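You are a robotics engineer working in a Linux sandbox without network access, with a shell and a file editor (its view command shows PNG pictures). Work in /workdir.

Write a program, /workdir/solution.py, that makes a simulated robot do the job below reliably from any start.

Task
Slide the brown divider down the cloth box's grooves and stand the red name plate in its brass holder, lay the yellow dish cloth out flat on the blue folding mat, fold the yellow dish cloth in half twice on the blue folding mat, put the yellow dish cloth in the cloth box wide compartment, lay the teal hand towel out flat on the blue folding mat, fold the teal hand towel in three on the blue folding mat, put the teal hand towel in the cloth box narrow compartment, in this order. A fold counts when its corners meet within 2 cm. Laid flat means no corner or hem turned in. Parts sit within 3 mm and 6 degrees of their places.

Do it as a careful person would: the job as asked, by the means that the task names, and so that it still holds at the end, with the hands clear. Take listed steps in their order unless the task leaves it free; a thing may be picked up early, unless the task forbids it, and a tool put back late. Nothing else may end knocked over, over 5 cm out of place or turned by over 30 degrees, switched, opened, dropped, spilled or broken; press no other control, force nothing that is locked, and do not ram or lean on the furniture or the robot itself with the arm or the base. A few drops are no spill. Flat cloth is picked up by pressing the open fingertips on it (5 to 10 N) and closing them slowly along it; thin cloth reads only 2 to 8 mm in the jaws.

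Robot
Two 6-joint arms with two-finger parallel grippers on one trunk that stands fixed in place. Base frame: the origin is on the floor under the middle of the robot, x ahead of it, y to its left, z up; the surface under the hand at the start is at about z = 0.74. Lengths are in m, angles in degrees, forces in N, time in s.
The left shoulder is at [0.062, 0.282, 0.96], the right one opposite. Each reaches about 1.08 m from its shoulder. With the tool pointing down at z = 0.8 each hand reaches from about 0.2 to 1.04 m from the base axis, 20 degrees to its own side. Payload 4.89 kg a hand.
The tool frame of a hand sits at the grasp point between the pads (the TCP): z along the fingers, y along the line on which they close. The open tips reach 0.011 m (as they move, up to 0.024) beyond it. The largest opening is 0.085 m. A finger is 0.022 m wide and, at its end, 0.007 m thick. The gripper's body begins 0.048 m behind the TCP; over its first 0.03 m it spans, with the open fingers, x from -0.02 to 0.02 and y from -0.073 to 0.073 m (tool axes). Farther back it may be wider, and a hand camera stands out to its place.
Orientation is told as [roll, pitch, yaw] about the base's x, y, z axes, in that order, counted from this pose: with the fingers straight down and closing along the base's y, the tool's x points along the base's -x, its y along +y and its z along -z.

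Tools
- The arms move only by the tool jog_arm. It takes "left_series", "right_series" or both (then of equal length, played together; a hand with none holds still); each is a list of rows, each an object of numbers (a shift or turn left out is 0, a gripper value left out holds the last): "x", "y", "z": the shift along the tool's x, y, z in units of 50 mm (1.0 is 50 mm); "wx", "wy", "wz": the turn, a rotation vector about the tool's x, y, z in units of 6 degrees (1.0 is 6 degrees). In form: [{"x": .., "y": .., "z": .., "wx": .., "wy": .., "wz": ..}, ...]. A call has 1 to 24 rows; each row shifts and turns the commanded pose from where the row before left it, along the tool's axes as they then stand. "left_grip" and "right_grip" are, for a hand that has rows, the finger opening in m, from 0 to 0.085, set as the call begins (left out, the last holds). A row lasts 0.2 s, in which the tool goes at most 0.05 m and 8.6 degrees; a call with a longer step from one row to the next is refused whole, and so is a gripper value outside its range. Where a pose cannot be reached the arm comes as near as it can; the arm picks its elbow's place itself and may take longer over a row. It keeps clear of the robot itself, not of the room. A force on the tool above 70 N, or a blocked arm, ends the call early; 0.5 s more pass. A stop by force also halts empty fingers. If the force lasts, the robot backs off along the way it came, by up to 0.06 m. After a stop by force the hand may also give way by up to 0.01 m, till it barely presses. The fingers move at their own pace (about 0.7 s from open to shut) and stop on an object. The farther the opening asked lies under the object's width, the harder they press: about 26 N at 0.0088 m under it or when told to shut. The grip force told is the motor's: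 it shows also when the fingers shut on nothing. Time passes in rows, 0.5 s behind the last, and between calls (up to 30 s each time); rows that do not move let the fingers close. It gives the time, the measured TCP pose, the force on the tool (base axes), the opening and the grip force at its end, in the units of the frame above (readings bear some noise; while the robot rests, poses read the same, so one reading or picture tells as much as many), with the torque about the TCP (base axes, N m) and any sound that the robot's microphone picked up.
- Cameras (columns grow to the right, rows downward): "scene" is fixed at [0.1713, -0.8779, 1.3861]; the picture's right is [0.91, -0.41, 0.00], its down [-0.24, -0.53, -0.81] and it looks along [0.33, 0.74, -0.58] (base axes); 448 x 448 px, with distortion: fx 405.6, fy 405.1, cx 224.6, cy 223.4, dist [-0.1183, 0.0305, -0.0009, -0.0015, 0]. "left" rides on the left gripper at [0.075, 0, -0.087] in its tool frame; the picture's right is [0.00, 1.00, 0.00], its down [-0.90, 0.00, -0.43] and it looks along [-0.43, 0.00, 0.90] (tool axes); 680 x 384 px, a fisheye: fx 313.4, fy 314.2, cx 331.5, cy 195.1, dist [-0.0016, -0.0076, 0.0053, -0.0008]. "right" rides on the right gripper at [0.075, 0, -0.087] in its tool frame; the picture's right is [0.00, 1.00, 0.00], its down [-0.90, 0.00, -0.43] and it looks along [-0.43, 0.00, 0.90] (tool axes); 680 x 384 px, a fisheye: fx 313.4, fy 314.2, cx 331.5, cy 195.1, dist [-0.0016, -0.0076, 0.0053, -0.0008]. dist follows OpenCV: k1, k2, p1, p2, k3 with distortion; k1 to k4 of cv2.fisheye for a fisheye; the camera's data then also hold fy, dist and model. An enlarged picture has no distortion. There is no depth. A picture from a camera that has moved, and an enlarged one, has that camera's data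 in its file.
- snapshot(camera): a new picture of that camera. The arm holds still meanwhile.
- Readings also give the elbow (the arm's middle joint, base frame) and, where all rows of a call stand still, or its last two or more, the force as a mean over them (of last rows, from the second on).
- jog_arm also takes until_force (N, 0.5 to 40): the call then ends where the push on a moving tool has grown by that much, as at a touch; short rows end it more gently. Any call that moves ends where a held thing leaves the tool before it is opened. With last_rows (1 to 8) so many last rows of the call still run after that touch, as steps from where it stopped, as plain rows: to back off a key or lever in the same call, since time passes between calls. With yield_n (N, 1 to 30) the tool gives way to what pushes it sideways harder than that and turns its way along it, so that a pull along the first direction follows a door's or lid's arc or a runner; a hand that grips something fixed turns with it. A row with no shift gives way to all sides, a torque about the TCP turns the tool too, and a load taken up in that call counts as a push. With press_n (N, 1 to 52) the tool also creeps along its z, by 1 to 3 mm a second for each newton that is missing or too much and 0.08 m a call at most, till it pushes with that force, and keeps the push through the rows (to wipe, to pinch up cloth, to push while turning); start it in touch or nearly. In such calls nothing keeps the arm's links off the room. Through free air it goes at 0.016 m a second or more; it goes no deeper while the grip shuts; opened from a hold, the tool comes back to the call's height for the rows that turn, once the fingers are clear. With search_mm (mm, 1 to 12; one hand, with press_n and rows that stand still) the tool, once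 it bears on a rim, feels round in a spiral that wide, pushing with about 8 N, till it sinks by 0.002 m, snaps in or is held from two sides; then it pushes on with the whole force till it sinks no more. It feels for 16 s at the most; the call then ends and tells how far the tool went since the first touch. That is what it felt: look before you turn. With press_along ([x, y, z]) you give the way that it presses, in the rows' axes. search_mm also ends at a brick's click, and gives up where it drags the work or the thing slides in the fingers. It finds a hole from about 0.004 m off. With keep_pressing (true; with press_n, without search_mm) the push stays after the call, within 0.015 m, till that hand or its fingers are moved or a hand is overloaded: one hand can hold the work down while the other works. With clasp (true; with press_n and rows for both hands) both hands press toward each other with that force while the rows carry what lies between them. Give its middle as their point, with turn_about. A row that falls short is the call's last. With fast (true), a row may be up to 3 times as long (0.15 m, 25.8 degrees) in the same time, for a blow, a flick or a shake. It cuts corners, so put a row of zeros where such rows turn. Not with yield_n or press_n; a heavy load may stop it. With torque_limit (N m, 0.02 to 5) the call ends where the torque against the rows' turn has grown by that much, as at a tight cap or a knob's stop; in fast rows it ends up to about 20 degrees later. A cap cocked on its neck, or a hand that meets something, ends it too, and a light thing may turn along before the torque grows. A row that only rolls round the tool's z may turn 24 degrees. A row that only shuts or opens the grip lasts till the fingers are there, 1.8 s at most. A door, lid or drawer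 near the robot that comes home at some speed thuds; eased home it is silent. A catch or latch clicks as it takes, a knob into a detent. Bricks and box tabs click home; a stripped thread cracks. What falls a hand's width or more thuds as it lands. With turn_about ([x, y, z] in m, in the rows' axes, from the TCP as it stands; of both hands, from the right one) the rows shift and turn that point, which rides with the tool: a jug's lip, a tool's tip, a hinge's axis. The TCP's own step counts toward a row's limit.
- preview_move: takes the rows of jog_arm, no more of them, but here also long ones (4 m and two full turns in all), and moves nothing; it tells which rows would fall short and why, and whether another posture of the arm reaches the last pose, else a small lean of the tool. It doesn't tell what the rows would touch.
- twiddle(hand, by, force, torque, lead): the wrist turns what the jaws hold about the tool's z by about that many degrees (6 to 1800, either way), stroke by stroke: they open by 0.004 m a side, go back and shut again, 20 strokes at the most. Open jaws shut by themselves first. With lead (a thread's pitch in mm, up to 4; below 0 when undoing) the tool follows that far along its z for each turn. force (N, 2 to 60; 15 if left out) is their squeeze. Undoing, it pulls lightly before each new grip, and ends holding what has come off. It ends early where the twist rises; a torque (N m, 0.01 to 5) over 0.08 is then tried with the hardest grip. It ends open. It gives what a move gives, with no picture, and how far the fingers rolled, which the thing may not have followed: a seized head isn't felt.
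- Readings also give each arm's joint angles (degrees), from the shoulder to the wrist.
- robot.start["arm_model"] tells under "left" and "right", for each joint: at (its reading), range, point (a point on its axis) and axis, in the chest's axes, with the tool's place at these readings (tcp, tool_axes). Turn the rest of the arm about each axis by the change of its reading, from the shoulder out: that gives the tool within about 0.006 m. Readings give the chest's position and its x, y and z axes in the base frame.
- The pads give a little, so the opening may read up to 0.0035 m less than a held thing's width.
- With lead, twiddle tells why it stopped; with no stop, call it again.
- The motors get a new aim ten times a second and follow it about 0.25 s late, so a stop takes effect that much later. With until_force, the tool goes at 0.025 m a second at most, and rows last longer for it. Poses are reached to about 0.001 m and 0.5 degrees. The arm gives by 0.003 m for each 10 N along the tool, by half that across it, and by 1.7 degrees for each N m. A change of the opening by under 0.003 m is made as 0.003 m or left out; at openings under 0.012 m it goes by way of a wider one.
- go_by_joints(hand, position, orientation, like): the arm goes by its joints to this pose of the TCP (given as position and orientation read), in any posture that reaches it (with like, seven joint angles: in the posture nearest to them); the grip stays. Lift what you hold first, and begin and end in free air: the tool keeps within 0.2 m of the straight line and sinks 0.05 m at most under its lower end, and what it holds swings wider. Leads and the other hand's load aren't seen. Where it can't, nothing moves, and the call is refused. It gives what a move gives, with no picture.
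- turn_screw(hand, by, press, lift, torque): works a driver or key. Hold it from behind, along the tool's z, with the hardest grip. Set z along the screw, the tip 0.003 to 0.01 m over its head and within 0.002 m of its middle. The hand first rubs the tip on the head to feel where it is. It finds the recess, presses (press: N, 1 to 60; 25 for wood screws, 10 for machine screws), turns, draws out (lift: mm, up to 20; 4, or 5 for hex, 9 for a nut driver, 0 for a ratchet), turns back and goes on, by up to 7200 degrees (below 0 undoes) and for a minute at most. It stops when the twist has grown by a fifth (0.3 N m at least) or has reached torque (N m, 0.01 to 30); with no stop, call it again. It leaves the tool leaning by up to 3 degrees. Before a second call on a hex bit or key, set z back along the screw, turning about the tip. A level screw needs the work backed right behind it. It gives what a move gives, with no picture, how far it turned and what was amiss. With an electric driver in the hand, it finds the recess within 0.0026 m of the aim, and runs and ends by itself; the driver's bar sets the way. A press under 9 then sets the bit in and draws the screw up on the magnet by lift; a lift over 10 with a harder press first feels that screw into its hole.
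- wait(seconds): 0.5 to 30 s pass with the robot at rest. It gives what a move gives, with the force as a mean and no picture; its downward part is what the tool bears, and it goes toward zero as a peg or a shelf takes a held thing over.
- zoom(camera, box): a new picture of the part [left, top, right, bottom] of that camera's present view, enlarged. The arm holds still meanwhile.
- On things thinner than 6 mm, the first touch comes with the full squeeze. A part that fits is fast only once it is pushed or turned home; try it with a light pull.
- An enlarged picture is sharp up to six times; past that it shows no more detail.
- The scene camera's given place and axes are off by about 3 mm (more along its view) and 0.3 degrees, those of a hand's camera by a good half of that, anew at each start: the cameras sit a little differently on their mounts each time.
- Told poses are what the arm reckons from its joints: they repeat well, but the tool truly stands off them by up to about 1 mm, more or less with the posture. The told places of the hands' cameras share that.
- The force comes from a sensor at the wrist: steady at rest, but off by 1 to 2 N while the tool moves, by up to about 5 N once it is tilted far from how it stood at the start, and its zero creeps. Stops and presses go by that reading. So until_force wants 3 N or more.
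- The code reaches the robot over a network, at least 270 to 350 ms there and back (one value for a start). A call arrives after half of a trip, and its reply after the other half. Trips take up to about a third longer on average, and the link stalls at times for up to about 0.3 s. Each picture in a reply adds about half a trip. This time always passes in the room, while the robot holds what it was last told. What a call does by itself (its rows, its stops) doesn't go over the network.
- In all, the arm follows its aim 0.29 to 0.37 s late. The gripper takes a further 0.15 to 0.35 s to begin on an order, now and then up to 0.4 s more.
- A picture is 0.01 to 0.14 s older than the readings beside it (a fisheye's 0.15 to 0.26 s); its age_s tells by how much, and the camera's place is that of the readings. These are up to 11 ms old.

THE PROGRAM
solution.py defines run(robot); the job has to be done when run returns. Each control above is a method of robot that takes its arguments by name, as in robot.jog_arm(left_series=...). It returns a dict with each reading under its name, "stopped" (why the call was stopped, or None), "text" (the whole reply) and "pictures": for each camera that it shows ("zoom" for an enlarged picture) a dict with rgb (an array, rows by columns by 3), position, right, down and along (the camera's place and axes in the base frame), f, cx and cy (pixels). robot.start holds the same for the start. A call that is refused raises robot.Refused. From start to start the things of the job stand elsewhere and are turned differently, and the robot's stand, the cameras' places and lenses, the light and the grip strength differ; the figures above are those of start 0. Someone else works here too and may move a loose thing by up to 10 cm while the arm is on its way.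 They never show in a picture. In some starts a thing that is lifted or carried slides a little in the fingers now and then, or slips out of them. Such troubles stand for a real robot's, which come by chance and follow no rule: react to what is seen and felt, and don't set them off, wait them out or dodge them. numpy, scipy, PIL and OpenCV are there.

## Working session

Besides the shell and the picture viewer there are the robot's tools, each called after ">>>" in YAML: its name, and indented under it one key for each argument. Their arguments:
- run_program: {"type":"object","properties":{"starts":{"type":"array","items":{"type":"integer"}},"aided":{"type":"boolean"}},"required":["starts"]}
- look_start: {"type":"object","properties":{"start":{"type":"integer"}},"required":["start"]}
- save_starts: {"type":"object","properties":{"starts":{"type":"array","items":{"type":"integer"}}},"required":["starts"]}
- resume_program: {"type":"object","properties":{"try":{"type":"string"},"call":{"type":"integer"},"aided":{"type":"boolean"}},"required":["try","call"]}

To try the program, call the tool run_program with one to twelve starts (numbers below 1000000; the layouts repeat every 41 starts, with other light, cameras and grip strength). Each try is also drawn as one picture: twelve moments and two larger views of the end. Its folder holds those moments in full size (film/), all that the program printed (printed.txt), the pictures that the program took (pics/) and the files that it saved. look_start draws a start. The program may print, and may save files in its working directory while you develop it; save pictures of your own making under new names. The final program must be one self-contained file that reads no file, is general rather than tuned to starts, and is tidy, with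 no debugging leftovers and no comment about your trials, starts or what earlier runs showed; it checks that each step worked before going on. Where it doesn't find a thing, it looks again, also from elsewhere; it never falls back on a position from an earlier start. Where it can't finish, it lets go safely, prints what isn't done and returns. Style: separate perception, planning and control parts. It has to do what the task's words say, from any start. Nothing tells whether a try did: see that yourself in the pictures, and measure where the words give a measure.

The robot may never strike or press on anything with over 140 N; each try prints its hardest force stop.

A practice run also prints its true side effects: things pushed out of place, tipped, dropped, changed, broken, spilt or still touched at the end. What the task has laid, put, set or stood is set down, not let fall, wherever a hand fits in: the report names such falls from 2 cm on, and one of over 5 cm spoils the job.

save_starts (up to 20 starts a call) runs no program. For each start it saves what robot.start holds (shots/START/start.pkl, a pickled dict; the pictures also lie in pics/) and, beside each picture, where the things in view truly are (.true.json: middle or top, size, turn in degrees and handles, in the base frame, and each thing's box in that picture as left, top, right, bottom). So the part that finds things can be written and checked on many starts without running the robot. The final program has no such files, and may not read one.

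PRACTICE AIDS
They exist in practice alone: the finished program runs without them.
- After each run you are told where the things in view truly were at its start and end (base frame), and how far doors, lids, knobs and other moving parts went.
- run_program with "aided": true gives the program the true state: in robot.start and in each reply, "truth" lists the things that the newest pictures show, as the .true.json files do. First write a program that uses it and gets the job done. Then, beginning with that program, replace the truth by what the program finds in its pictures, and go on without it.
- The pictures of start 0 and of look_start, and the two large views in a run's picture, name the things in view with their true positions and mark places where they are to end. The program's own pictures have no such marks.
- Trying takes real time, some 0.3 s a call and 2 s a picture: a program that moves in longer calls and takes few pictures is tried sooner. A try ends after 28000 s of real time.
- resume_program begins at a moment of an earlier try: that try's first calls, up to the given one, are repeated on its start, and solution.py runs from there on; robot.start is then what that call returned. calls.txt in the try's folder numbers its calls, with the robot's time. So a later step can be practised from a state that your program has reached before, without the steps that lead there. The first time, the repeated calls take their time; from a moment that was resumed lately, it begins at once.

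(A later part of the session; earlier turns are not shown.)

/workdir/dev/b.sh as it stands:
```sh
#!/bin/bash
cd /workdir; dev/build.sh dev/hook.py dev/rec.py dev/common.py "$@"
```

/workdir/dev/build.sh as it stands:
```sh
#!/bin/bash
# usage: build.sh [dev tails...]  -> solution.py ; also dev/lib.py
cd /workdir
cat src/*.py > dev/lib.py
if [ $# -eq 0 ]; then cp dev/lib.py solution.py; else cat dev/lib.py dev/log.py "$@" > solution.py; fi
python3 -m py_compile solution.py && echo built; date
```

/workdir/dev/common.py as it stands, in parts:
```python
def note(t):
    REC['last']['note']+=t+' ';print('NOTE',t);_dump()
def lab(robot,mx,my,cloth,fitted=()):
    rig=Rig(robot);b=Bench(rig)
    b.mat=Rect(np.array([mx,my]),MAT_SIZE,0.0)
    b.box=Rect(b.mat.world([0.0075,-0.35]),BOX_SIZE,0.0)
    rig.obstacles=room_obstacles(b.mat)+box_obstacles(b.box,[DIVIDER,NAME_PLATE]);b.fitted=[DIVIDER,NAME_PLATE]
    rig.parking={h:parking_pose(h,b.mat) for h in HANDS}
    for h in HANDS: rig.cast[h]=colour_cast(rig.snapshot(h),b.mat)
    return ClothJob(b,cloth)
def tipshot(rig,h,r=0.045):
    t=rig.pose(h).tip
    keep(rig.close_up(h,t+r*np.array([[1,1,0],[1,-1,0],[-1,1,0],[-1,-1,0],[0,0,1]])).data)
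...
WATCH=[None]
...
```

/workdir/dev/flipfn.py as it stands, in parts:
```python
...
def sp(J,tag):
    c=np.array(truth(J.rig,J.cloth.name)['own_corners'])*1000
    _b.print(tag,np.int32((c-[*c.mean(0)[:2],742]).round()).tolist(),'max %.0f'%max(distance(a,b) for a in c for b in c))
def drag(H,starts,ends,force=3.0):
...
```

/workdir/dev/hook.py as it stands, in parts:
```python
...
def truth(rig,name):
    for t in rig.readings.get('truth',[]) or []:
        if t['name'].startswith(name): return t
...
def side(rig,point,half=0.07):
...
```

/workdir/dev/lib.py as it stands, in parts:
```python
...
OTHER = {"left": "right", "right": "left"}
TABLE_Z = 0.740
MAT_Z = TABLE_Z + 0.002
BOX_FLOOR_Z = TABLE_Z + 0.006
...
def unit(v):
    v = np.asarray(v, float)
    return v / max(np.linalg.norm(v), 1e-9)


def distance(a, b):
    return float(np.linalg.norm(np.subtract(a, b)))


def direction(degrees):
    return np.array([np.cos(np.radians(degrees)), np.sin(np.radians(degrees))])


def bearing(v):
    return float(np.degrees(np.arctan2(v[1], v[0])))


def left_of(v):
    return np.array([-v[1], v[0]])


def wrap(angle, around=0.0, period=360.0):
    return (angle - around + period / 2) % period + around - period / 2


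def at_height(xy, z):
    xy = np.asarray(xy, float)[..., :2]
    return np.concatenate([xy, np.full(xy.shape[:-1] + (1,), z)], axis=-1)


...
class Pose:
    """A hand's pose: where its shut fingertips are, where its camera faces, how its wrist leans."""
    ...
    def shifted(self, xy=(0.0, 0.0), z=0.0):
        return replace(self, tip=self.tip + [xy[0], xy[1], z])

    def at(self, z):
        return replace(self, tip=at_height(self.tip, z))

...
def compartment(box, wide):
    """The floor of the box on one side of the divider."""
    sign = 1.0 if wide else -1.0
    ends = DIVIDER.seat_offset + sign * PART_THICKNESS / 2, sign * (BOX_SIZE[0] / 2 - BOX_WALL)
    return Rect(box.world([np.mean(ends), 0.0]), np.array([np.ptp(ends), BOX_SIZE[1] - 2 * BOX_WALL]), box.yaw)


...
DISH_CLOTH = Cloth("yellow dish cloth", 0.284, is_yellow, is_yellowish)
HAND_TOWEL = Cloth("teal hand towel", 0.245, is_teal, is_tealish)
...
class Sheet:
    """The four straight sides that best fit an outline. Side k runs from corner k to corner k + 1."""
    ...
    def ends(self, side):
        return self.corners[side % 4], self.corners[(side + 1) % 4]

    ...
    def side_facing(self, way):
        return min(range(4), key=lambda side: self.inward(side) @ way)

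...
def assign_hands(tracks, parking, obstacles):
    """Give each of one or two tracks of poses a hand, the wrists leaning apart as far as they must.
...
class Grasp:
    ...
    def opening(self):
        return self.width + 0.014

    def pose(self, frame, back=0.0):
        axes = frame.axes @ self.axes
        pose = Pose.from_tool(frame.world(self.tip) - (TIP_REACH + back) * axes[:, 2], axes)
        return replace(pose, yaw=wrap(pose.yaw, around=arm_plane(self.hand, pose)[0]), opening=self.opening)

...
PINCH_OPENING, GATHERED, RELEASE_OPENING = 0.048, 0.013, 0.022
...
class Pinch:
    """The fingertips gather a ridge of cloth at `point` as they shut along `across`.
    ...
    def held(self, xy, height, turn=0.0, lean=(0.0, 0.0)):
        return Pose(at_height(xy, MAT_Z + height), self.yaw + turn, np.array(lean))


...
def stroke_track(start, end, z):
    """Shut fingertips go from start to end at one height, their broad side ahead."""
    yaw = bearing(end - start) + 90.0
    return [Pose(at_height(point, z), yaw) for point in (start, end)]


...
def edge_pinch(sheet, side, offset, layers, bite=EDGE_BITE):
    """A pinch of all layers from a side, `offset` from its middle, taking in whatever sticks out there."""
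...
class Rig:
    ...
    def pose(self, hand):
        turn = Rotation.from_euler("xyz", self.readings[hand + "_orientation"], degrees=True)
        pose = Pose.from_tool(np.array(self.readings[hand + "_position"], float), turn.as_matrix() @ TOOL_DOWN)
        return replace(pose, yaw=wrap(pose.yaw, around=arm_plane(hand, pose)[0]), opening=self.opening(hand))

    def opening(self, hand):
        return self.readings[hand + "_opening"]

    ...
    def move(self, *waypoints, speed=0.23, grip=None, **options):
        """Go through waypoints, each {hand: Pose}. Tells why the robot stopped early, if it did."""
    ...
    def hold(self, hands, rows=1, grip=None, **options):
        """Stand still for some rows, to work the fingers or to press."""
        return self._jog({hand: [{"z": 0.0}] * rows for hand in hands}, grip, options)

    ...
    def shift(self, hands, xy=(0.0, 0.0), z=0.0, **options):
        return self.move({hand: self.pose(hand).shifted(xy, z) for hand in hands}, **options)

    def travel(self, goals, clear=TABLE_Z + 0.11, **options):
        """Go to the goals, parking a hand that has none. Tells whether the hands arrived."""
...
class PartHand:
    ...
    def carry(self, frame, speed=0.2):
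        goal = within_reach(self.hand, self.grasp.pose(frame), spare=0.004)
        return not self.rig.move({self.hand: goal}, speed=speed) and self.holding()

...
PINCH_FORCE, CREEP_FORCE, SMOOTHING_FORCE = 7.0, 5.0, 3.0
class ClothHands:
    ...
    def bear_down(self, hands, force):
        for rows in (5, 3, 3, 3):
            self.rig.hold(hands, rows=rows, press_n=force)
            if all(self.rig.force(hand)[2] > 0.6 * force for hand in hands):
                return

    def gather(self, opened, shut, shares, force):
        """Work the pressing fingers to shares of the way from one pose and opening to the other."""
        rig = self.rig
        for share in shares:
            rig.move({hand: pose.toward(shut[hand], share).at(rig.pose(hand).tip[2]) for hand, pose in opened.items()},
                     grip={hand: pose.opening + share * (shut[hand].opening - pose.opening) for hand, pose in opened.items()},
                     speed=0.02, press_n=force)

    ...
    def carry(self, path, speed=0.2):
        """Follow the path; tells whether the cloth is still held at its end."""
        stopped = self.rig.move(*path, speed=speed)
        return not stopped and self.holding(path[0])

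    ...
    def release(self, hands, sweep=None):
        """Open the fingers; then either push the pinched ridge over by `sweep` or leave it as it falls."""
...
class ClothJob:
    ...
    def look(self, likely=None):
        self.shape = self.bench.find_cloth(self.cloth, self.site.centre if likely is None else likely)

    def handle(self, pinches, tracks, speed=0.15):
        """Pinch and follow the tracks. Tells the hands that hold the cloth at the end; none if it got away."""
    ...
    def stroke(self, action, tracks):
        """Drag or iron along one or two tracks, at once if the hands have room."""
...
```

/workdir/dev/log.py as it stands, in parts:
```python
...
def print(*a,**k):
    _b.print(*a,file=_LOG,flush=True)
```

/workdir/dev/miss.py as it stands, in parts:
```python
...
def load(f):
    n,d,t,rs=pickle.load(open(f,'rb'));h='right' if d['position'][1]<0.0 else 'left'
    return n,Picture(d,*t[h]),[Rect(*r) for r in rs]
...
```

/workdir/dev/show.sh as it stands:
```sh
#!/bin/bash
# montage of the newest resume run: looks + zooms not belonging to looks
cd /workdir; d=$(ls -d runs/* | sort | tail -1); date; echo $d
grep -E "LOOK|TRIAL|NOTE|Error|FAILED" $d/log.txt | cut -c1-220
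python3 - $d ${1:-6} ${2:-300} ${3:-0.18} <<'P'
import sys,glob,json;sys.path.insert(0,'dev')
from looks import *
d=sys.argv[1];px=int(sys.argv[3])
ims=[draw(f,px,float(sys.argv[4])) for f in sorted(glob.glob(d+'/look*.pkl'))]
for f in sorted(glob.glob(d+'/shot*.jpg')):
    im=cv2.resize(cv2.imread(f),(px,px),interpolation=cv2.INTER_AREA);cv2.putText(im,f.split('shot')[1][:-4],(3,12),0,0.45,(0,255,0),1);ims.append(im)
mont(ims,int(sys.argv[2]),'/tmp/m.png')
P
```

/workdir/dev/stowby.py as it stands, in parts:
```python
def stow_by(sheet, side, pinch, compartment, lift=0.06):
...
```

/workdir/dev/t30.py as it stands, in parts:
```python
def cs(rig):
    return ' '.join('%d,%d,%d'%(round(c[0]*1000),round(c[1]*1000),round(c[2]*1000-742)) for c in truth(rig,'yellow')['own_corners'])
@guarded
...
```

```bash
cd /workdir && for f in t19.py t22.py t23.py t24.py rec.py log.py; do echo "### $f"; cat dev/$f; done; python3 - <<'P'
import json,glob,collections
c=collections.defaultdict(list)
for s in range(41):
    f=glob.glob(f'shots/{s}/pics/*scene*.true.json')[0]
    t=json.load(open(f))
    t=t if isinstance(t,list) else t.get('things',t)
    for x in t:
        if x['name'].startswith('blue'):
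            k=[v for kk,v in x.items() if kk in('middle','top','top_middle')][0]
            c[(round(k[0],2),round(k[1],2))].append(s)
        if s==0 and x['name'].startswith('yellow'): print(x)
print(sorted(c.items()))
P
```

```text
### t19.py
@guarded
def run(robot):
    rig=Rig(robot);bench=Bench(rig);bench.survey();bench.find_box()
    key=KEYS.get(round(robot.start['left_position'][0]*1e4),0)
    out={'mat':(bench.mat.centre,bench.mat.size,bench.mat.yaw),'box':(bench.box.centre,bench.box.size,bench.box.yaw),'cast':rig.cast,'mount':rig.mount,'sets':[],'looks':[]}
    T={}
    def rec(p,h):
        for t in rig.readings.get('truth') or []: T[t['name']]=t
        return dict(p.data,truth=rig.readings.get('truth'),hand=h)
    def lookout():
        for xy in ([0.2,-0.1],[0.05,-0.35]):
            t=at_height(bench.mat.world(xy),TABLE_Z)
            rig.travel({'right':viewpoint(t+[-0.2,0,0.42],t)})
            out['looks'].append(rec(rig.snapshot('right'),'right'))
    def views(part):
        t=T[part.name];c=np.array(t['centre'])
        r=Rect(c[:2],np.array([0.05,part.length]),t['yaw']+90).corners(0.03)
        vs=stereo_viewpoints('right',r,0.765,0.45);pics=[]
        for v in vs:
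            rig.travel({'right':v})
            pics.append(rec(rig.close_up('right',np.vstack([at_height(r,0.74),at_height(r,0.82)])),'right'))
        out['sets'].append((part.name,T[part.name],pics,NCALL[0]));print('SET',part.name,T[part.name],NCALL[0])
        pickle.dump(out,open('parts.pkl','wb'))
    lookout();views(DIVIDER)
    for k,part in enumerate((DIVIDER,NAME_PLATE)):
        if k: views(part)
        t=T[part.name];place=part.standing(np.array(t['centre'][:2]),wrap(t['yaw']+90,period=180.));seat=part.seat(bench.box)
        if k and key<2:
            c=np.array(t['centre']);rig.travel({'right':within_reach('right',viewpoint(c+[0.09,0,0.2],c-[0.0,0,0]))});keep(rig.close_up('right',c+0.06*np.array([[1,1,0],[-1,-1,0]])).data)
        hand=PartHand(rig,plan_grasp(part,[place,seat]))
        hand.hover(place);hand.pick_up(place)
        s=[0.05,0.15,0.3,0.4,0.5,0.6,0.7,0.8,0.9,0.96,0.985,1.0][(key+5*k)%12]
        hand.carry_over(part.standing(place.centre+s*(seat.centre-place.centre),place.yaw+s*(seat.yaw-place.yaw)))
        hand.let_go();lookout();views(part)
### t22.py
def flipping_at(sheet, side, insets, extra=0.004):
    """insets: from the open side"""
    along=-left_of(sheet.inward(side))
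    sign=OPEN_SIGN*np.sign(along[1])
    offsets=[sign*(sheet.lengths[side]/2-i) for i in insets]
    pinches = [edge_pinch(sheet, side, offset, 2) for offset in offsets]
    goals = [edge_pinch(sheet, side + 2, -offset, 2, EDGE_BITE + extra).point for offset in offsets]
    return pinches, [arc_track(pinch, goal, 0.075, 0.017) for pinch, goal in zip(pinches, goals)], pinches[0].across
@guarded
def run(robot):
    global OPEN_SIGN
    J=lab(robot,0.52,-0.08,DISH_CLOTH);H=J.hands;rig=J.rig;H.second_try=False;WATCH[0]='yellow'
    J.look()
    c=np.array(truth(rig,'yellow')['own_corners']);OPEN_SIGN=np.sign(c[:,1].mean()-J.shape.centre[1]);_b.print('open',OPEN_SIGN)
    sheet=Sheet(J.shape.outline);note('fold2')
    p,t,w=flipping_at(sheet,sheet.side_facing([1,0]),INSETS)
    hs=J.handle(p,t,0.1)
    H.turn_out(hs,w,MAT_Z+0.007)
    J.look();spread(J,'quarter');side(rig,at_height(J.shape.centre,0.75),0.1)
### t23.py
def stow_by(sheet, side, pinch, compartment, lift=0.06):
    inward=sheet.inward(side)
    turn = wrap(compartment.yaw + 90.0 - bearing(inward))
    arm=pinch.point-sheet.centre
    def at(centre,share): return centre+np.linalg.norm(arm)*direction(bearing(arm)+share*turn)
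    wall = compartment.size[1] / 2
    lined_up = compartment.world([0.0, max(compartment.local(sheet.centre)[1], wall + 0.11)])
    track = pinch.poses
    for share in np.linspace(0.0, 1.0, 5):
        track.append(pinch.held(at(sheet.centre+share*(lined_up-sheet.centre),share), 0.02 + 0.02 * share, share * turn))
    places = ((wall + 0.08, lift), (wall + 0.02, lift), (0.0, 0.035), (-0.03, 0.02), (-0.025, 0.012))
    return [pinch], [track + [pinch.held(at(compartment.world([0.0, y]),1.0), z, turn) for y, z in places]], -compartment.axes[1]
@guarded
def run(robot):
    J=lab(robot,0.52,-0.08,DISH_CLOTH);H=J.hands;rig=J.rig;H.second_try=False;WATCH[0]='yellow'
    J.look();spread(J,'before')
    sheet=Sheet(J.shape.outline);note('stow '+V)
    s=sheet.side_facing([1,0]);comp=compartment(J.bench.box,True)
    mid=np.mean(sheet.ends(s),axis=0);inw=sheet.inward(s)
    if V=='3': p=edge_pinch(sheet,s,0.0,4,0.022)
    if V=='1': p=Pinch(mid+0.009*inw,left_of(inw),0.04,4)
    if V=='5':
        s=sheet.side_facing([0,-1]);p=edge_pinch(sheet,s,0.0,4,0.042)
    p,t,w=stow_by(sheet,s,p,comp)
    hs=J.handle(p,t,0.1);_b.print('open',[rig.opening(h) for h in hs]);hs and rig.hold(hs,grip=0.035)
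    J.look(comp.centre);spread(J,'after');side(rig,at_height(J.shape.centre,0.75),0.12)
### t24.py
def let_out(H,hands,way):
    rig=H.rig
    H.bear_down(hands,4.0)
    shut={h:replace(rig.pose(h),opening=0.005) for h in hands}
    opened={h:replace(p.shifted(0.02*way),opening=0.045) for h,p in shut.items()}
    H.gather(shut,opened,(0.5,1.0),4.0)
def relay(J,sidev):
    H=J.hands;rig=J.rig
    opts=[p for m,p in hem_pairs(J.cloth,J.shape)]
    pinches=max(opts,key=lambda p:(p[0].point+p[1].point)@sidev)
    tracks=hanging_tracks(J.cloth,pinches,J.site)
    if not J.handle(pinches,tracks,0.2): return note('miss')
    line = pinches[0].point - pinches[1].point
    way = -np.sign(line[1]) * np.copysign(1.0, -left_of(line) @ sum(pinch.across for pinch in pinches))
    H.stretch(1.41*J.cloth.side)
    laying = laying_path(J.cloth, {hand: rig.pose(hand) for hand in HANDS}, J.site, way)
    H.carry(laying[:1]);H.carry(laying[1:],0.17)
    let_out(H,HANDS,way*J.site.axes[0])
    side(rig,rig.pose('right').tip,0.06)
    J.look();_b.print([[round(1000*v) for v in c] for c in truth(rig,J.cloth.name)['own_corners']],round(J.shape.area/J.cloth.side**2,3))
    side(rig,at_height(J.shape.centre,0.75),0.2)
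@guarded
def run(robot):
    J=lab(robot,0.52,-0.08,DISH_CLOTH);H=J.hands;rig=J.rig;WATCH[0]='yellow'
    J.look();_b.print([[round(1000*v) for v in c] for c in truth(rig,J.cloth.name)['own_corners']])
    relay(J,np.array([1,0]))
    relay(J,np.array([-1,0]))
### rec.py
# records every cloth look (with truth when aided) and the pinches that follow it
REC={'n':0,'last':None}
def _dump():
    r=REC['last'];pickle.dump(r,open('look_%02d.pkl'%r['n'],'wb'))
_mc=measure_cloth
def measure_cloth(cloth,pictures,region,z):
    sh=_mc(cloth,pictures,region,z)
    rig=REC['rig']
    pics=[{**p.data,'rgb':cv2.imencode('.jpg',np.asarray(p.data['rgb']),[1,98,cv2.IMWRITE_JPEG_SAMPLING_FACTOR,cv2.IMWRITE_JPEG_SAMPLING_FACTOR_444])[1].tobytes()} for p in pictures]
    cast=-np.log(pictures[0].rgb[0,0]/(np.asarray(pictures[0].data['rgb'])[0,0]+2.0))[[0,2]]
    REC['last']=dict(n=REC['n'],pics=pics,cast=cast,frame=region,cloth=cloth.name,truth=truth(rig,cloth.name),call=NCALL[0],z=z,pinches=[],note='')
    REC['n']+=1;_dump()
    if sh is not None:
        s=Sheet(sh.outline)
        print('LOOK',REC['n']-1,cloth.name[0],'call',NCALL[0],'area %.3f'%(sh.area/cloth.side**2),'len',(s.lengths*1000).round(),'cd',(s.corner_dents*1000).round(),'sd',(s.side_dents*1000).round(),tc(rig,cloth.name))
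    return sh
def _wrap(name):
    f=getattr(ClothJob,name)
    def g(self,pinches,*a,**k):
        REC['last']['pinches']+=[(p.point,left_of(p.across)) for p in pinches];_dump()
        r=f(self,pinches,*a,**k)
        REC['last']['note']+=name[0]+('' if r else '!FAIL');_dump();print('ACT',name,len(pinches),r)
        return r
    setattr(ClothJob,name,g)
for _n in ('handle','spread'): _wrap(_n)
_ri=Rig.__init__
def _ri2(self,robot):
    _ri(self,robot);REC['rig']=self
Rig.__init__=_ri2
### log.py
import builtins as _b
_LOG=open('log.txt','w')
def print(*a,**k):
    _b.print(*a,file=_LOG,flush=True)
{'name': 'yellow dish cloth', 'centre': [0.49, 0.266, 0.76], 'corners': [[0.421, 0.26, 0.764], [0.522, 0.184, 0.746], [0.564, 0.331, 0.743], [0.505, 0.369, 0.741]], 'top_z': 0.797, 'own_corners': [[0.451, 0.293, 0.741], [0.48, 0.198, 0.747], [0.558, 0.242, 0.741], [0.505, 0.369, 0.741]], 'lies_open': 0.23, 'box': [150, 156, 193, 182]}
[((0.52, -0.13), [1]), ((0.52, -0.08), [7, 11, 34]), ((0.52, -0.03), [0, 22, 35]), ((0.52, 0.02), [6, 8, 24, 39]), ((0.57, -0.13), [12]), ((0.57, -0.08), [28, 32, 37]), ((0.57, -0.03), [4, 16, 21]), ((0.57, 0.02), [14, 19, 25, 26, 31]), ((0.57, 0.07), [9]), ((0.62, -0.13), [3, 10, 23, 36]), ((0.62, -0.08), [18]), ((0.62, -0.03), [13, 33]), ((0.67, -0.13), [17]), ((0.67, -0.08), [2, 29, 30]), ((0.67, -0.03), [38]), ((0.67, 0.02), [5, 15, 20, 27, 40])]
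```

```bash
cd /workdir && cat > dev/arch.py <<'E'
def cs(J):
    return ' '.join('%d,%d,%d'%(round(c[0]*1000),round(c[1]*1000),round(c[2]*1000-742)) for c in truth(J.rig,J.cloth.name)['own_corners'])
def rep(J,tag):
    s=Sheet(J.shape.outline);t=truth(J.rig,J.cloth.name)
    _b.print(tag,cs(J),'top',round(t['top_z']*1000-742),'len',np.int32((s.lengths*1000).round()).tolist())
def arch_trial(J,sidev,bite,layers,lift=0.08):
    H=J.hands;rig=J.rig
    sheet=Sheet(J.shape.outline);s=sheet.side_facing(sidev)
    p=edge_pinch(sheet,s,0.0,layers,bite)
    hs=J.handle([p],[p.poses+[p.held(p.point,0.01)]],0.1)
    if not hs: return _b.print('miss')
    side(rig,at_height(p.point,0.76),0.13)
    rig.shift(hs,z=lift,speed=0.1);_b.print('open',rig.opening(hs[0]),cs(J))
    side(rig,at_height(p.point,0.79),0.13)
    rig.shift(hs,z=-lift-0.004,speed=0.1)
    rig.hold(hs,rows=2,grip=0.07)
    J.look();rep(J,'released');side(rig,at_height(p.point,0.76),0.13)
    return p
E
cat > dev/t31.py <<'E'
@guarded
def run(robot):
    J=lab(robot,0.52,-0.13,HAND_TOWEL);H=J.hands;rig=J.rig;H.second_try=False;WATCH[0]='teal'
    J.look();rep(J,'before');side(rig,at_height(J.shape.centre,0.76),0.13)
    p=arch_trial(J,[-1,0],0.077,3)
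    sheet=Sheet(J.shape.outline)
    for d in (0.06,-0.06,0.0):
        q=Pose(at_height(sheet.centre+[0,d],MAT_Z+0.05),90.0)
        rig.travel({'right':q},clear=MAT_Z+0.05,grip=0.0);rig.move({'right':q.at(MAT_Z+0.005)},speed=0.04)
    J.look();rep(J,'pressed');side(rig,at_height(J.shape.centre,0.76),0.13)
E
dev/b.sh dev/arch.py dev/t31.py
```

```text
built
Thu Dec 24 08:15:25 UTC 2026
```

>>> resume_program:
  try: "runs/031_start1"
  call: 92
  aided: true

```text
start 1: the program ran to its end; ended at 259 s after 54 calls; force stops 0; side effects: none; picture: runs/056_start1/film.png
truly, at the start (base frame, m): brown divider middle [0.774, -0.19, 0.768], turned -85.0 degrees; red name plate middle [0.833, -0.185, 0.781], turned -85.0 degrees; yellow dish cloth middle [0.484, 0.157, 0.757], its own corners [[0.466, 0.166, 0.741], [0.444, 0.1, 0.743], [0.569, 0.157, 0.741], [0.481, 0.259, 0.741]], 23% lying open; blue folding mat top [0.52, -0.13, 0.742], turned -90.0 degrees; cloth box wide compartment top [0.587, -0.48, 0.746], turned -90.0 degrees; teal hand towel middle [0.7, 0.173, 0.756], its own corners [[0.721, 0.269, 0.759], [0.763, 0.196, 0.741], [0.786, 0.088, 0.741], [0.601, 0.127, 0.742]], 38% lying open; cloth box narrow compartment top [0.433, -0.48, 0.746], turned -90.0 degrees; cloth box middle [0.535, -0.48, 0.758], turned -90.0 degrees; slotted rest middle [0.804, -0.187, 0.749], turned -85.0 degrees
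truly, at the end (base frame, m): brown divider middle [0.774, -0.19, 0.768], turned -85.0 degrees; red name plate middle [0.833, -0.185, 0.781], turned -85.0 degrees; yellow dish cloth middle [0.484, 0.157, 0.757], its own corners [[0.466, 0.166, 0.741], [0.444, 0.1, 0.743], [0.569, 0.157, 0.741], [0.481, 0.259, 0.741]], 23% lying open; blue folding mat top [0.52, -0.13, 0.742], turned -90.0 degrees; cloth box wide compartment top [0.587, -0.48, 0.746], turned -90.0 degrees; teal hand towel middle [0.474, -0.154, 0.752], its own corners [[0.427, -0.102, 0.747], [0.44, -0.194, 0.743], [0.488, -0.274, 0.743], [0.484, -0.049, 0.775]], 28% lying open; cloth box narrow compartment top [0.433, -0.48, 0.746], turned -90.0 degrees; slotted rest middle [0.804, -0.187, 0.749], turned -85.0 degrees; cloth box middle [0.535, -0.48, 0.758], turned -90.0 degrees
before 413,-29,1 415,-278,1 485,-274,19 477,-31,22 top 22 len [79, 236, 75, 250]
open 0.0112 424,-101,46 437,-206,22 479,-253,55 490,-50,65
released 427,-102,1 440,-194,1 492,-269,6 490,-46,18 top 45 len [74, 207, 73, 163]
pressed 427,-102,5 440,-194,1 488,-274,1 484,-49,33 top 37 len [75, 210, 80, 189]
```

```bash
cd /workdir && dev/show.sh 4 380 0.15 | cut -c1-120
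```

```text
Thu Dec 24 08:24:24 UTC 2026
runs/056_start1
LOOK 0 t call 10 area 0.309 len [ 79. 236.  75. 250.] cd [ 4. -0.  2.  2.] sd [1. 0. 2. 2.] ([[0.413, -0.029, 0.743], [0
LOOK 1 t call 36 area 0.224 len [ 74. 207.  73. 163.] cd [ 3.  5. 12. -1.] sd [4. 6. 5. 7.] ([[0.427, -0.102, 0.743], [0
LOOK 2 t call 53 area 0.250 len [ 75. 210.  80. 189.] cd [11.  9. 21. 13.] sd [ 5.  9. 14.  4.] ([[0.427, -0.102, 0.747]
```

View /tmp/m.png

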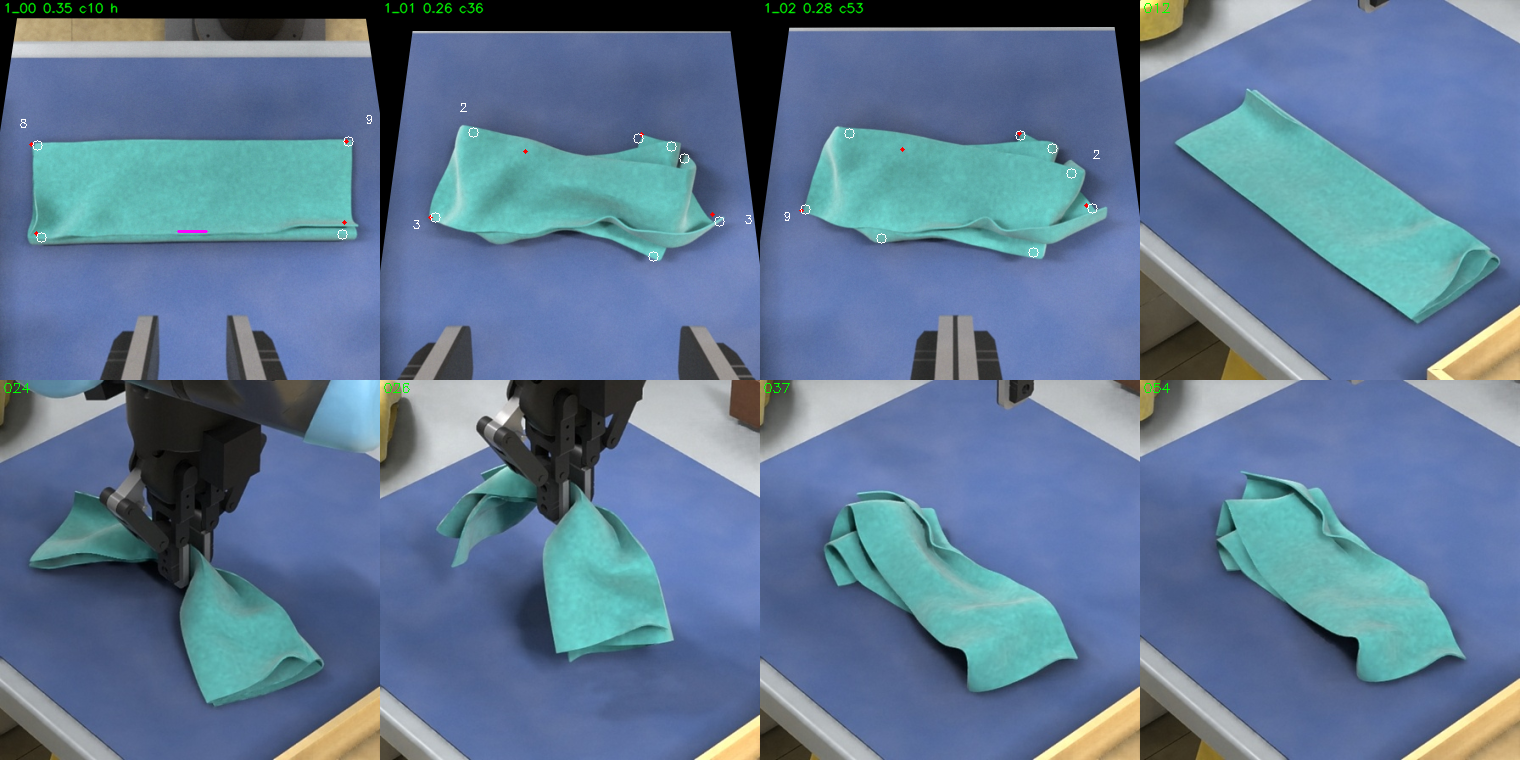

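```bash
cd /workdir && cat >> dev/arch.py <<'E'
def arch2(J,sidev,bite,layers,offs,lift=0.08,opn=0.07,drag=0.0):
    H=J.hands;rig=J.rig
    sheet=Sheet(J.shape.outline);s=sheet.side_facing(sidev)
    ps=[edge_pinch(sheet,s,o,layers,bite) for o in offs];c=np.mean([p.point for p in ps],axis=0)
    hs=J.handle(ps,[p.poses+[p.held(p.point,0.01)] for p in ps],0.1)
    if not hs: return _b.print('miss')
    side(rig,at_height(c,0.76),0.13)
    rig.shift(hs,z=lift,speed=0.1);_b.print('open',[rig.opening(h) for h in hs],cs(J))
    side(rig,at_height(c,0.79),0.13)
    rig.shift(hs,-drag*ps[0].across,z=-lift+0.006,speed=0.1)
    rig.shift(hs,-0.02*ps[0].across,grip=opn,speed=0.03)
    J.look();rep(J,'released');side(rig,at_height(J.shape.centre,0.76),0.13)
E
cat > dev/t31.py <<'E'
@guarded
def run(robot):
    J=lab(robot,0.52,-0.13,HAND_TOWEL);H=J.hands;rig=J.rig;H.second_try=False;WATCH[0]='teal'
    J.look();rep(J,'before')
    arch2(J,[-1,0],0.077,3,(-0.075,0.075))
E
dev/b.sh dev/arch.py dev/t31.py
```

```text
built
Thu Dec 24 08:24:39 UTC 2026
```

>>> resume_program:
  try: "runs/031_start1"
  call: 92
  aided: true

```text
start 1: the program ran to its end; ended at 232 s after 36 calls; force stops 0; side effects: none; picture: runs/057_start1/film.png
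truly, at the start (base frame, m): brown divider middle [0.774, -0.19, 0.768], turned -85.0 degrees; red name plate middle [0.833, -0.185, 0.781], turned -85.0 degrees; yellow dish cloth middle [0.484, 0.157, 0.757], its own corners [[0.466, 0.166, 0.741], [0.444, 0.1, 0.743], [0.569, 0.157, 0.741], [0.481, 0.259, 0.741]], 23% lying open; blue folding mat top [0.52, -0.13, 0.742], turned -90.0 degrees; cloth box wide compartment top [0.587, -0.48, 0.746], turned -90.0 degrees; teal hand towel middle [0.7, 0.173, 0.756], its own corners [[0.721, 0.269, 0.759], [0.763, 0.196, 0.741], [0.786, 0.088, 0.741], [0.601, 0.127, 0.742]], 38% lying open; cloth box narrow compartment top [0.433, -0.48, 0.746], turned -90.0 degrees; cloth box middle [0.535, -0.48, 0.758], turned -90.0 degrees; slotted rest middle [0.804, -0.187, 0.749], turned -85.0 degrees
truly, at the end (base frame, m): brown divider middle [0.774, -0.19, 0.768], turned -85.0 degrees; red name plate middle [0.833, -0.185, 0.781], turned -85.0 degrees; yellow dish cloth middle [0.484, 0.157, 0.757], its own corners [[0.466, 0.166, 0.741], [0.444, 0.1, 0.743], [0.569, 0.157, 0.741], [0.481, 0.259, 0.741]], 23% lying open; blue folding mat top [0.52, -0.13, 0.742], turned -90.0 degrees; cloth box wide compartment top [0.587, -0.48, 0.746], turned -90.0 degrees; teal hand towel middle [0.477, -0.15, 0.755], its own corners [[0.441, -0.045, 0.743], [0.469, -0.264, 0.746], [0.508, -0.267, 0.778], [0.494, -0.03, 0.761]], 24% lying open; cloth box narrow compartment top [0.433, -0.48, 0.746], turned -90.0 degrees; slotted rest middle [0.804, -0.187, 0.749], turned -85.0 degrees; cloth box middle [0.535, -0.48, 0.758], turned -90.0 degrees
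before 413,-29,1 415,-278,1 485,-274,19 477,-31,22 top 22 len [79, 235, 76, 252]
open [0.0115, 0.0056] 473,-34,89 482,-261,103 487,-269,139 504,-38,101
released 441,-45,1 469,-264,4 508,-267,36 494,-30,19 top 40 len [56, 238, 44, 240]
```

```bash
cd /workdir && dev/show.sh 5 340 0.15 | cut -c1-120 | head -1
```

```text
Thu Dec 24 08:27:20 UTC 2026
```

View /tmp/m.png

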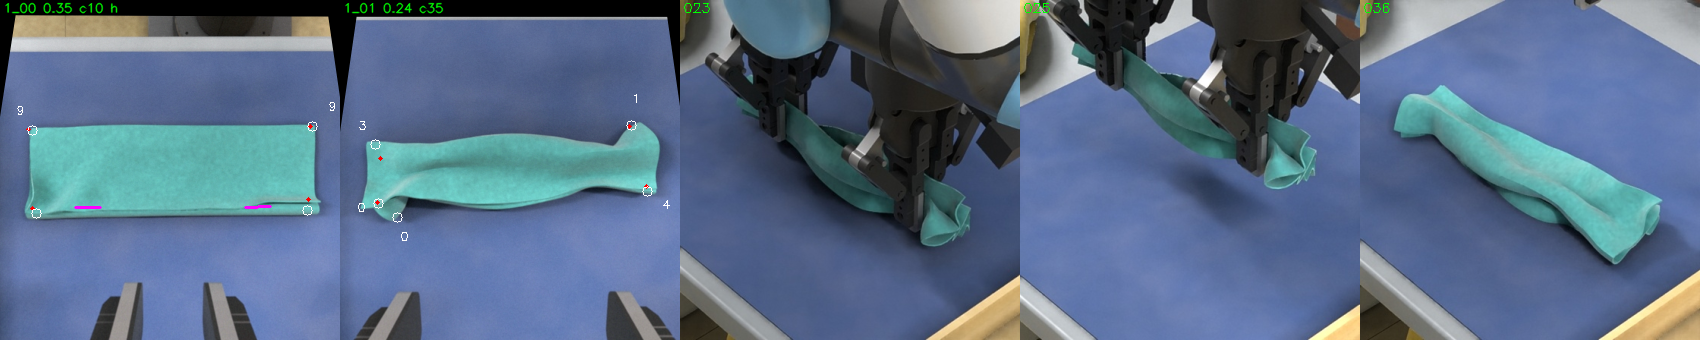

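```bash
cd /workdir && cat > dev/drape3.py <<'E'
def cs(J):
    return ' '.join('%d,%d,%d'%(round(c[0]*1000),round(c[1]*1000),round(c[2]*1000-742)) for c in truth(J.rig,J.cloth.name)['own_corners'])
def spr(J,tag):
    c=np.array(truth(J.rig,J.cloth.name)['own_corners'])*1000
    s=Sheet(J.shape.outline)
    _b.print(tag,np.int32((c-[*c.mean(0)[:2],c[:,2].min()]).round()).tolist(),'max %.0f'%max(distance(a,b) for a in c for b in c),'len',np.int32((s.lengths*1000).round()).tolist())
def landing3(length, ridge, last_lean):
    hang = length - ridge
    end = length / 2 - ridge
    return [(end - hang - 0.09, hang + 0.025, 0.0), (end - hang - 0.07, hang + 0.002, 0.0),
            (end - hang - 0.02, hang - 0.02, 5.0), (end - 0.03, 0.026, 15.0), (end, 0.008, last_lean)]
def quartering(sheet, side, open_way, goal, last_lean, nose_inset=0.004, open_inset=0.015, opening=PINCH_OPENING, tilt=15.0):
    near, far = np.array(sheet.ends(side)), np.array(sheet.ends(side + 2))[::-1]
    start, end = (near + far)/2
    along = unit(end - start)
    sg=np.sign(along@open_way)
    insets=(nose_inset,open_inset) if sg>0 else (open_inset,nose_inset)
    tilts=(-3*along,tilt*along) if sg>0 else (-tilt*along,3*along)
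    pinches=[Pinch(point, left_of(along), opening, 2) for point in (start + insets[0] * along, end - insets[1] * along)]
    length = (sheet.lengths[side - 1] + sheet.lengths[(side + 1) % 4]) / 4
    middle = (pinches[0].point + pinches[1].point) / 2
    turn = wrap(goal.yaw - bearing(pinches[0].across), period=90.0)
    way = direction(bearing(pinches[0].across) + turn)
    tracks = []
    for pinch, sign, tl in zip(pinches, (1, -1), tilts):
        base = goal.centre + sign * distance(pinch.point, middle) * left_of(way)
        t=(pinch.poses + [pinch.held(pinch.point, length + 0.015)]
                      + [pinch.held(base + x * way, z, turn, lean * way) for x, z, lean in landing3(length, opening / 2,last_lean)])
        tracks.append([replace(p,lean=p.lean+tl) for p in t])
    return pinches, tracks, way
def fold2(J,side_way,open_way,push=0.012,shots=True,last_lean=0.0,**k):
    H=J.hands;rig=J.rig
    sheet=Sheet(J.shape.outline)
    p,t,w=quartering(sheet,sheet.side_facing(side_way),open_way,J.site,last_lean,**k)
    path=assign_hands(t,rig.parking,rig.obstacles)
    oh=max(path[0],key=lambda h:path[0][h].tip[:2]@open_way)
    ow=unit((path[0][oh].tip-path[0][OTHER[oh]].tip)[:2])
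    first=dict(path[0]);first[oh]=replace(first[oh].shifted(push*ow),lean=first[oh].lean-15*ow)
    rig.travel({h:q.shifted(z=0.005) for h,q in first.items()},grip=p[0].opening)
    H.bear_down(first,5.0)
    rig.shift([oh],-push*ow,speed=0.02,press_n=5.0)
    rig.move({oh:path[0][oh].at(rig.pose(oh).tip[2]+0.001)},speed=0.02,press_n=5.0)
    H.bear_down(first,PINCH_FORCE)
    if shots: tipshot(rig,oh,0.05)
    H.gather(path[0],path[1],(0.33,0.67,1.0),PINCH_FORCE)
    rig.hold(first,grip=0.0);_b.print('open',[rig.opening(h) for h in first])
    if shots: tipshot(rig,oh,0.05)
    H.carry(path[2:3],0.15)
    if shots: side(rig,(rig.pose('left').tip+rig.pose('right').tip)/2-[0,0,0.06],0.12)
    _b.print('hang',cs(J))
    H.carry(path[3:],0.15);_b.print('open',[rig.opening(h) for h in first],cs(J))
    rig.hold(first,grip=0.035)
    return w
E
cat > dev/t32.py <<'E'
@guarded
def run(robot):
    J=lab(robot,0.52,-0.08,DISH_CLOTH);H=J.hands;rig=J.rig;H.second_try=False;WATCH[0]='yellow'
    J.look();w1=np.array([0,1.0])
    w=fold2(J,[-1,0],w1)
    J.look();spr(J,'quarter');side(rig,at_height(J.shape.centre,0.75),0.1)
    sheet=Sheet(J.shape.outline);note('stow')
    s=sheet.side_facing(w);comp=compartment(J.bench.box,True)
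    p,t,w=stow_by(sheet,s,edge_pinch(sheet,s,0.0,4,0.022),comp)
    hs=J.handle(p,t,0.1);_b.print('open',[rig.opening(h) for h in hs]);hs and H.release(hs,0.03*w)
    J.look(comp.centre);spr(J,'after');side(rig,at_height(J.shape.centre,0.75),0.12)
E
dev/b.sh dev/stowby.py dev/drape3.py dev/t32.py
```

```text
built
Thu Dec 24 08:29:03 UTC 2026
```

>>> resume_program:
  try: "runs/031_start7"
  call: 97
  aided: true

```text
start 7: the program ran to its end; ended at 288 s after 58 calls; force stops 0; side effects: none; picture: runs/058_start7/film.png
truly, at the start (base frame, m): brown divider middle [0.764, -0.137, 0.768], turned -82.0 degrees; red name plate middle [0.823, -0.129, 0.781], turned -82.0 degrees; yellow dish cloth middle [0.465, 0.197, 0.76], its own corners [[0.442, 0.217, 0.741], [0.45, 0.134, 0.741], [0.519, 0.186, 0.741], [0.449, 0.303, 0.741]], 25% lying open; blue folding mat top [0.52, -0.08, 0.742], turned -90.0 degrees; cloth box wide compartment top [0.587, -0.43, 0.746], turned -90.0 degrees; teal hand towel middle [0.685, 0.207, 0.754], its own corners [[0.764, 0.254, 0.779], [0.758, 0.172, 0.741], [0.714, 0.081, 0.743], [0.553, 0.208, 0.741]], 45% lying open; cloth box narrow compartment top [0.433, -0.43, 0.746], turned -90.0 degrees; cloth box middle [0.535, -0.43, 0.758], turned -90.0 degrees; slotted rest middle [0.794, -0.133, 0.749], turned -82.0 degrees
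truly, at the end (base frame, m): brown divider middle [0.764, -0.137, 0.768], turned -82.0 degrees; red name plate middle [0.823, -0.129, 0.781], turned -82.0 degrees; yellow dish cloth middle [0.594, -0.459, 0.75], its own corners [[0.666, -0.388, 0.748], [0.659, -0.386, 0.747], [0.656, -0.395, 0.747], [0.665, -0.407, 0.763]], 27% lying open; blue folding mat top [0.52, -0.08, 0.742], turned -90.0 degrees; cloth box wide compartment top [0.588, -0.43, 0.746], turned -90.0 degrees; teal hand towel middle [0.685, 0.207, 0.754], its own corners [[0.764, 0.254, 0.779], [0.758, 0.172, 0.741], [0.714, 0.081, 0.743], [0.553, 0.209, 0.743]], 45% lying open; cloth box narrow compartment top [0.434, -0.43, 0.746], turned -90.0 degrees; cloth box middle [0.535, -0.43, 0.758], turned -90.0 degrees; slotted rest middle [0.794, -0.133, 0.749], turned -82.0 degrees
truly, parts that move: number thirty-four staff locker door turns from 0 (shut) to 92 (open) degrees: 0 at the start, 0 to 0 on the way, 0 at the end
open [0.004, 0.0072]
hang 525,-17,23 526,-23,20 528,-31,26 484,-23,38
open [0.0035, 0.0016] 437,-22,3 439,-30,1 444,-30,1 448,-26,19
quarter [[-4, 5, 1], [-4, -3, 0], [2, -3, 0], [6, 1, 18]] max 21 len [138, 138, 142, 148]
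open [0.0024]
after [[4, 6, 1], [-2, 8, 0], [-6, -1, 0], [4, -13, 16]] max 27 len [153, 169, 165, 154]
```

```bash
cd /workdir && dev/show.sh 4 360 0.15 | cut -c1-120 | head -1
```

```text
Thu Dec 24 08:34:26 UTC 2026
```

View /tmp/m.png

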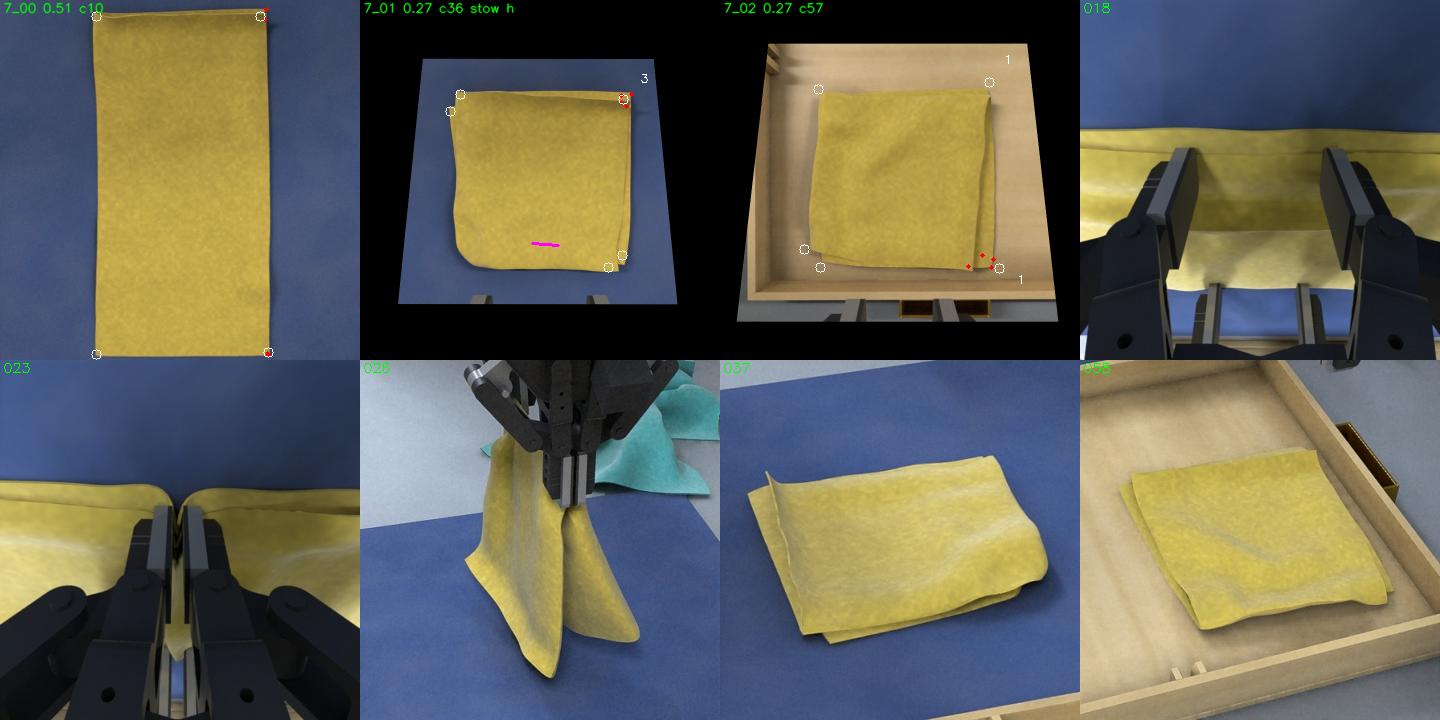

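```bash
cd /workdir && cat >> dev/drape3.py <<'E'
def drag(H,starts,ends,force=3.0):
    rig=H.rig
    if rig.travel({h:p.shifted(z=0.004) for h,p in starts.items()}, clear=TABLE_Z + 0.08, grip=0.0):
        H.bear_down(starts, force)
        rig.move({h:p.at(rig.pose(h).tip[2]) for h,p in ends.items()},speed=0.02,press_n=force)
def cross(sheet, side, offsets, compartment, bite):
    pinches = [edge_pinch(sheet, side, offset, 3, bite) for offset in offsets]
    middle = np.mean([pinch.point for pinch in pinches], axis=0)
    turn = wrap(compartment.yaw - bearing(pinches[0].across), period=180.0)
    way = -direction(bearing(pinches[0].across) + turn)
    end = (sheet.lengths[side - 1] + sheet.lengths[(side + 1) % 4]) / 4 - bite + 0.005
    places = ((end - 0.035, 0.125), (end - 0.035, 0.075), (end + 0.01, 0.028), (end + 0.002, 0.014))
    return pinches, [pinch.poses + [pinch.held(pinch.point + 0.02 * pinch.across, 0.125)]
                     + [pinch.held(compartment.centre + offset * left_of(way) + x * way, z, turn) for x, z in places]
                     for pinch, offset in zip(pinches, offsets)], way
def rep(J,tag):
    s=Sheet(J.shape.outline);t=truth(J.rig,J.cloth.name)
    _b.print(tag,cs(J),'top',round(t['top_z']*1000-742),'len',np.int32((s.lengths*1000).round()).tolist())
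E
cat > dev/t31.py <<'E'
@guarded
def run(robot):
    J=lab(robot,0.52,-0.13,HAND_TOWEL);H=J.hands;rig=J.rig;H.second_try=False;WATCH[0]='teal'
    J.look();rep(J,'before')
    sheet=Sheet(J.shape.outline);comp=compartment(J.bench.box,False)
    p,t,w=cross(sheet,sheet.side_facing([1,0]),(-0.07,0.07),comp,0.022)
    path=assign_hands(t,rig.parking,rig.obstacles)
    H.pinch(*path[:2]);hs=list(path[0]);_b.print([rig.opening(h) for h in hs])
    H.carry(path[2:3],0.1);side(rig,(rig.pose('left').tip+rig.pose('right').tip)/2-[0,0,0.03],0.12)
    H.carry(path[3:],0.1);_b.print([rig.opening(h) for h in hs],cs(J))
    rig.hold(hs,grip=0.03)
    J.look(comp.centre);rep(J,'after');side(rig,at_height(J.shape.centre,0.75),0.14)
E
dev/b.sh dev/drape3.py dev/t31.py
```

```text
built
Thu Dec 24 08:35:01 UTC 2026
```

>>> resume_program:
  try: "runs/031_start1"
  call: 92
  aided: true

```text
start 1: the program ran to its end; ended at 237 s after 32 calls; force stops 0; side effects: none; picture: runs/059_start1/film.png
truly, at the start (base frame, m): brown divider middle [0.774, -0.19, 0.768], turned -85.0 degrees; red name plate middle [0.833, -0.185, 0.781], turned -85.0 degrees; yellow dish cloth middle [0.484, 0.157, 0.757], its own corners [[0.466, 0.166, 0.741], [0.444, 0.1, 0.743], [0.569, 0.157, 0.741], [0.481, 0.259, 0.741]], 23% lying open; blue folding mat top [0.52, -0.13, 0.742], turned -90.0 degrees; cloth box wide compartment top [0.587, -0.48, 0.746], turned -90.0 degrees; teal hand towel middle [0.7, 0.173, 0.756], its own corners [[0.721, 0.269, 0.759], [0.763, 0.196, 0.741], [0.786, 0.088, 0.741], [0.601, 0.127, 0.742]], 38% lying open; cloth box narrow compartment top [0.433, -0.48, 0.746], turned -90.0 degrees; cloth box middle [0.535, -0.48, 0.758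], turned -90.0 degrees; slotted rest middle [0.804, -0.187, 0.749], turned -85.0 degrees
truly, at the end (base frame, m): brown divider middle [0.774, -0.19, 0.768], turned -85.0 degrees; yellow dish cloth middle [0.484, 0.157, 0.757], its own corners [[0.466, 0.166, 0.741], [0.444, 0.1, 0.743], [0.569, 0.157, 0.741], [0.481, 0.259, 0.741]], 23% lying open; blue folding mat top [0.52, -0.13, 0.742], turned -90.0 degrees; cloth box wide compartment top [0.587, -0.48, 0.746], turned -90.0 degrees; teal hand towel middle [0.452, -0.482, 0.753], its own corners [[0.414, -0.363, 0.747], [0.421, -0.599, 0.747], [0.466, -0.601, 0.777], [0.479, -0.363, 0.771]], 31% lying open; cloth box narrow compartment top [0.433, -0.48, 0.746], turned -90.0 degrees; cloth box middle [0.535, -0.48, 0.758], turned -90.0 degrees
before 413,-29,1 415,-278,1 485,-274,19 477,-31,22 top 22 len [79, 238, 75, 253]
[0.0032, 0.0067]
[0.0029, 0.0029] 414,-363,5 421,-599,6 460,-605,34 447,-368,36
after 414,-363,5 421,-599,5 466,-601,35 479,-363,29 top 35 len [74, 230, 67, 242]
```

```bash
cd /workdir && dev/show.sh 4 360 0.15 | cut -c1-120 | head -1; cp /tmp/m.png /tmp/m1.png
cat > dev/t32.py <<'E'
@guarded
def run(robot):
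    J=lab(robot,0.52,-0.08,DISH_CLOTH);H=J.hands;rig=J.rig;H.second_try=False;WATCH[0]='yellow'
    J.look();w1=np.array([0,1.0])
    w=fold2(J,[1,0],w1,shots=False,nose_inset=0.01)
    J.look();spr(J,'quarter');side(rig,at_height(J.shape.centre,0.75),0.1)
    sheet=Sheet(J.shape.outline);note('stow')
    s=sheet.side_facing(w);comp=compartment(J.bench.box,True)
    p,t,w=stow_by(sheet,s,edge_pinch(sheet,s,0.0,4,0.022),comp)
    hs=J.handle(p,t,0.1);_b.print('open',[rig.opening(h) for h in hs],cs(J));hs and rig.hold(hs,grip=0.035)
    J.look(comp.centre);spr(J,'after');side(rig,at_height(J.shape.centre,0.75),0.12)
    q=Sheet(J.shape.outline).centre
    J.stroke(lambda a,b:drag(H,a,b),[stroke_track(q,q-0.012*w,BOX_FLOOR_Z+0.005)])
    J.look(comp.centre);spr(J,'tugged');side(rig,at_height(J.shape.centre,0.75),0.12)
E
dev/b.sh dev/stowby.py dev/drape3.py dev/t32.py
```

```text
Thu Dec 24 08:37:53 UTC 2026
built
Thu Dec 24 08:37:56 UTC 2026
```

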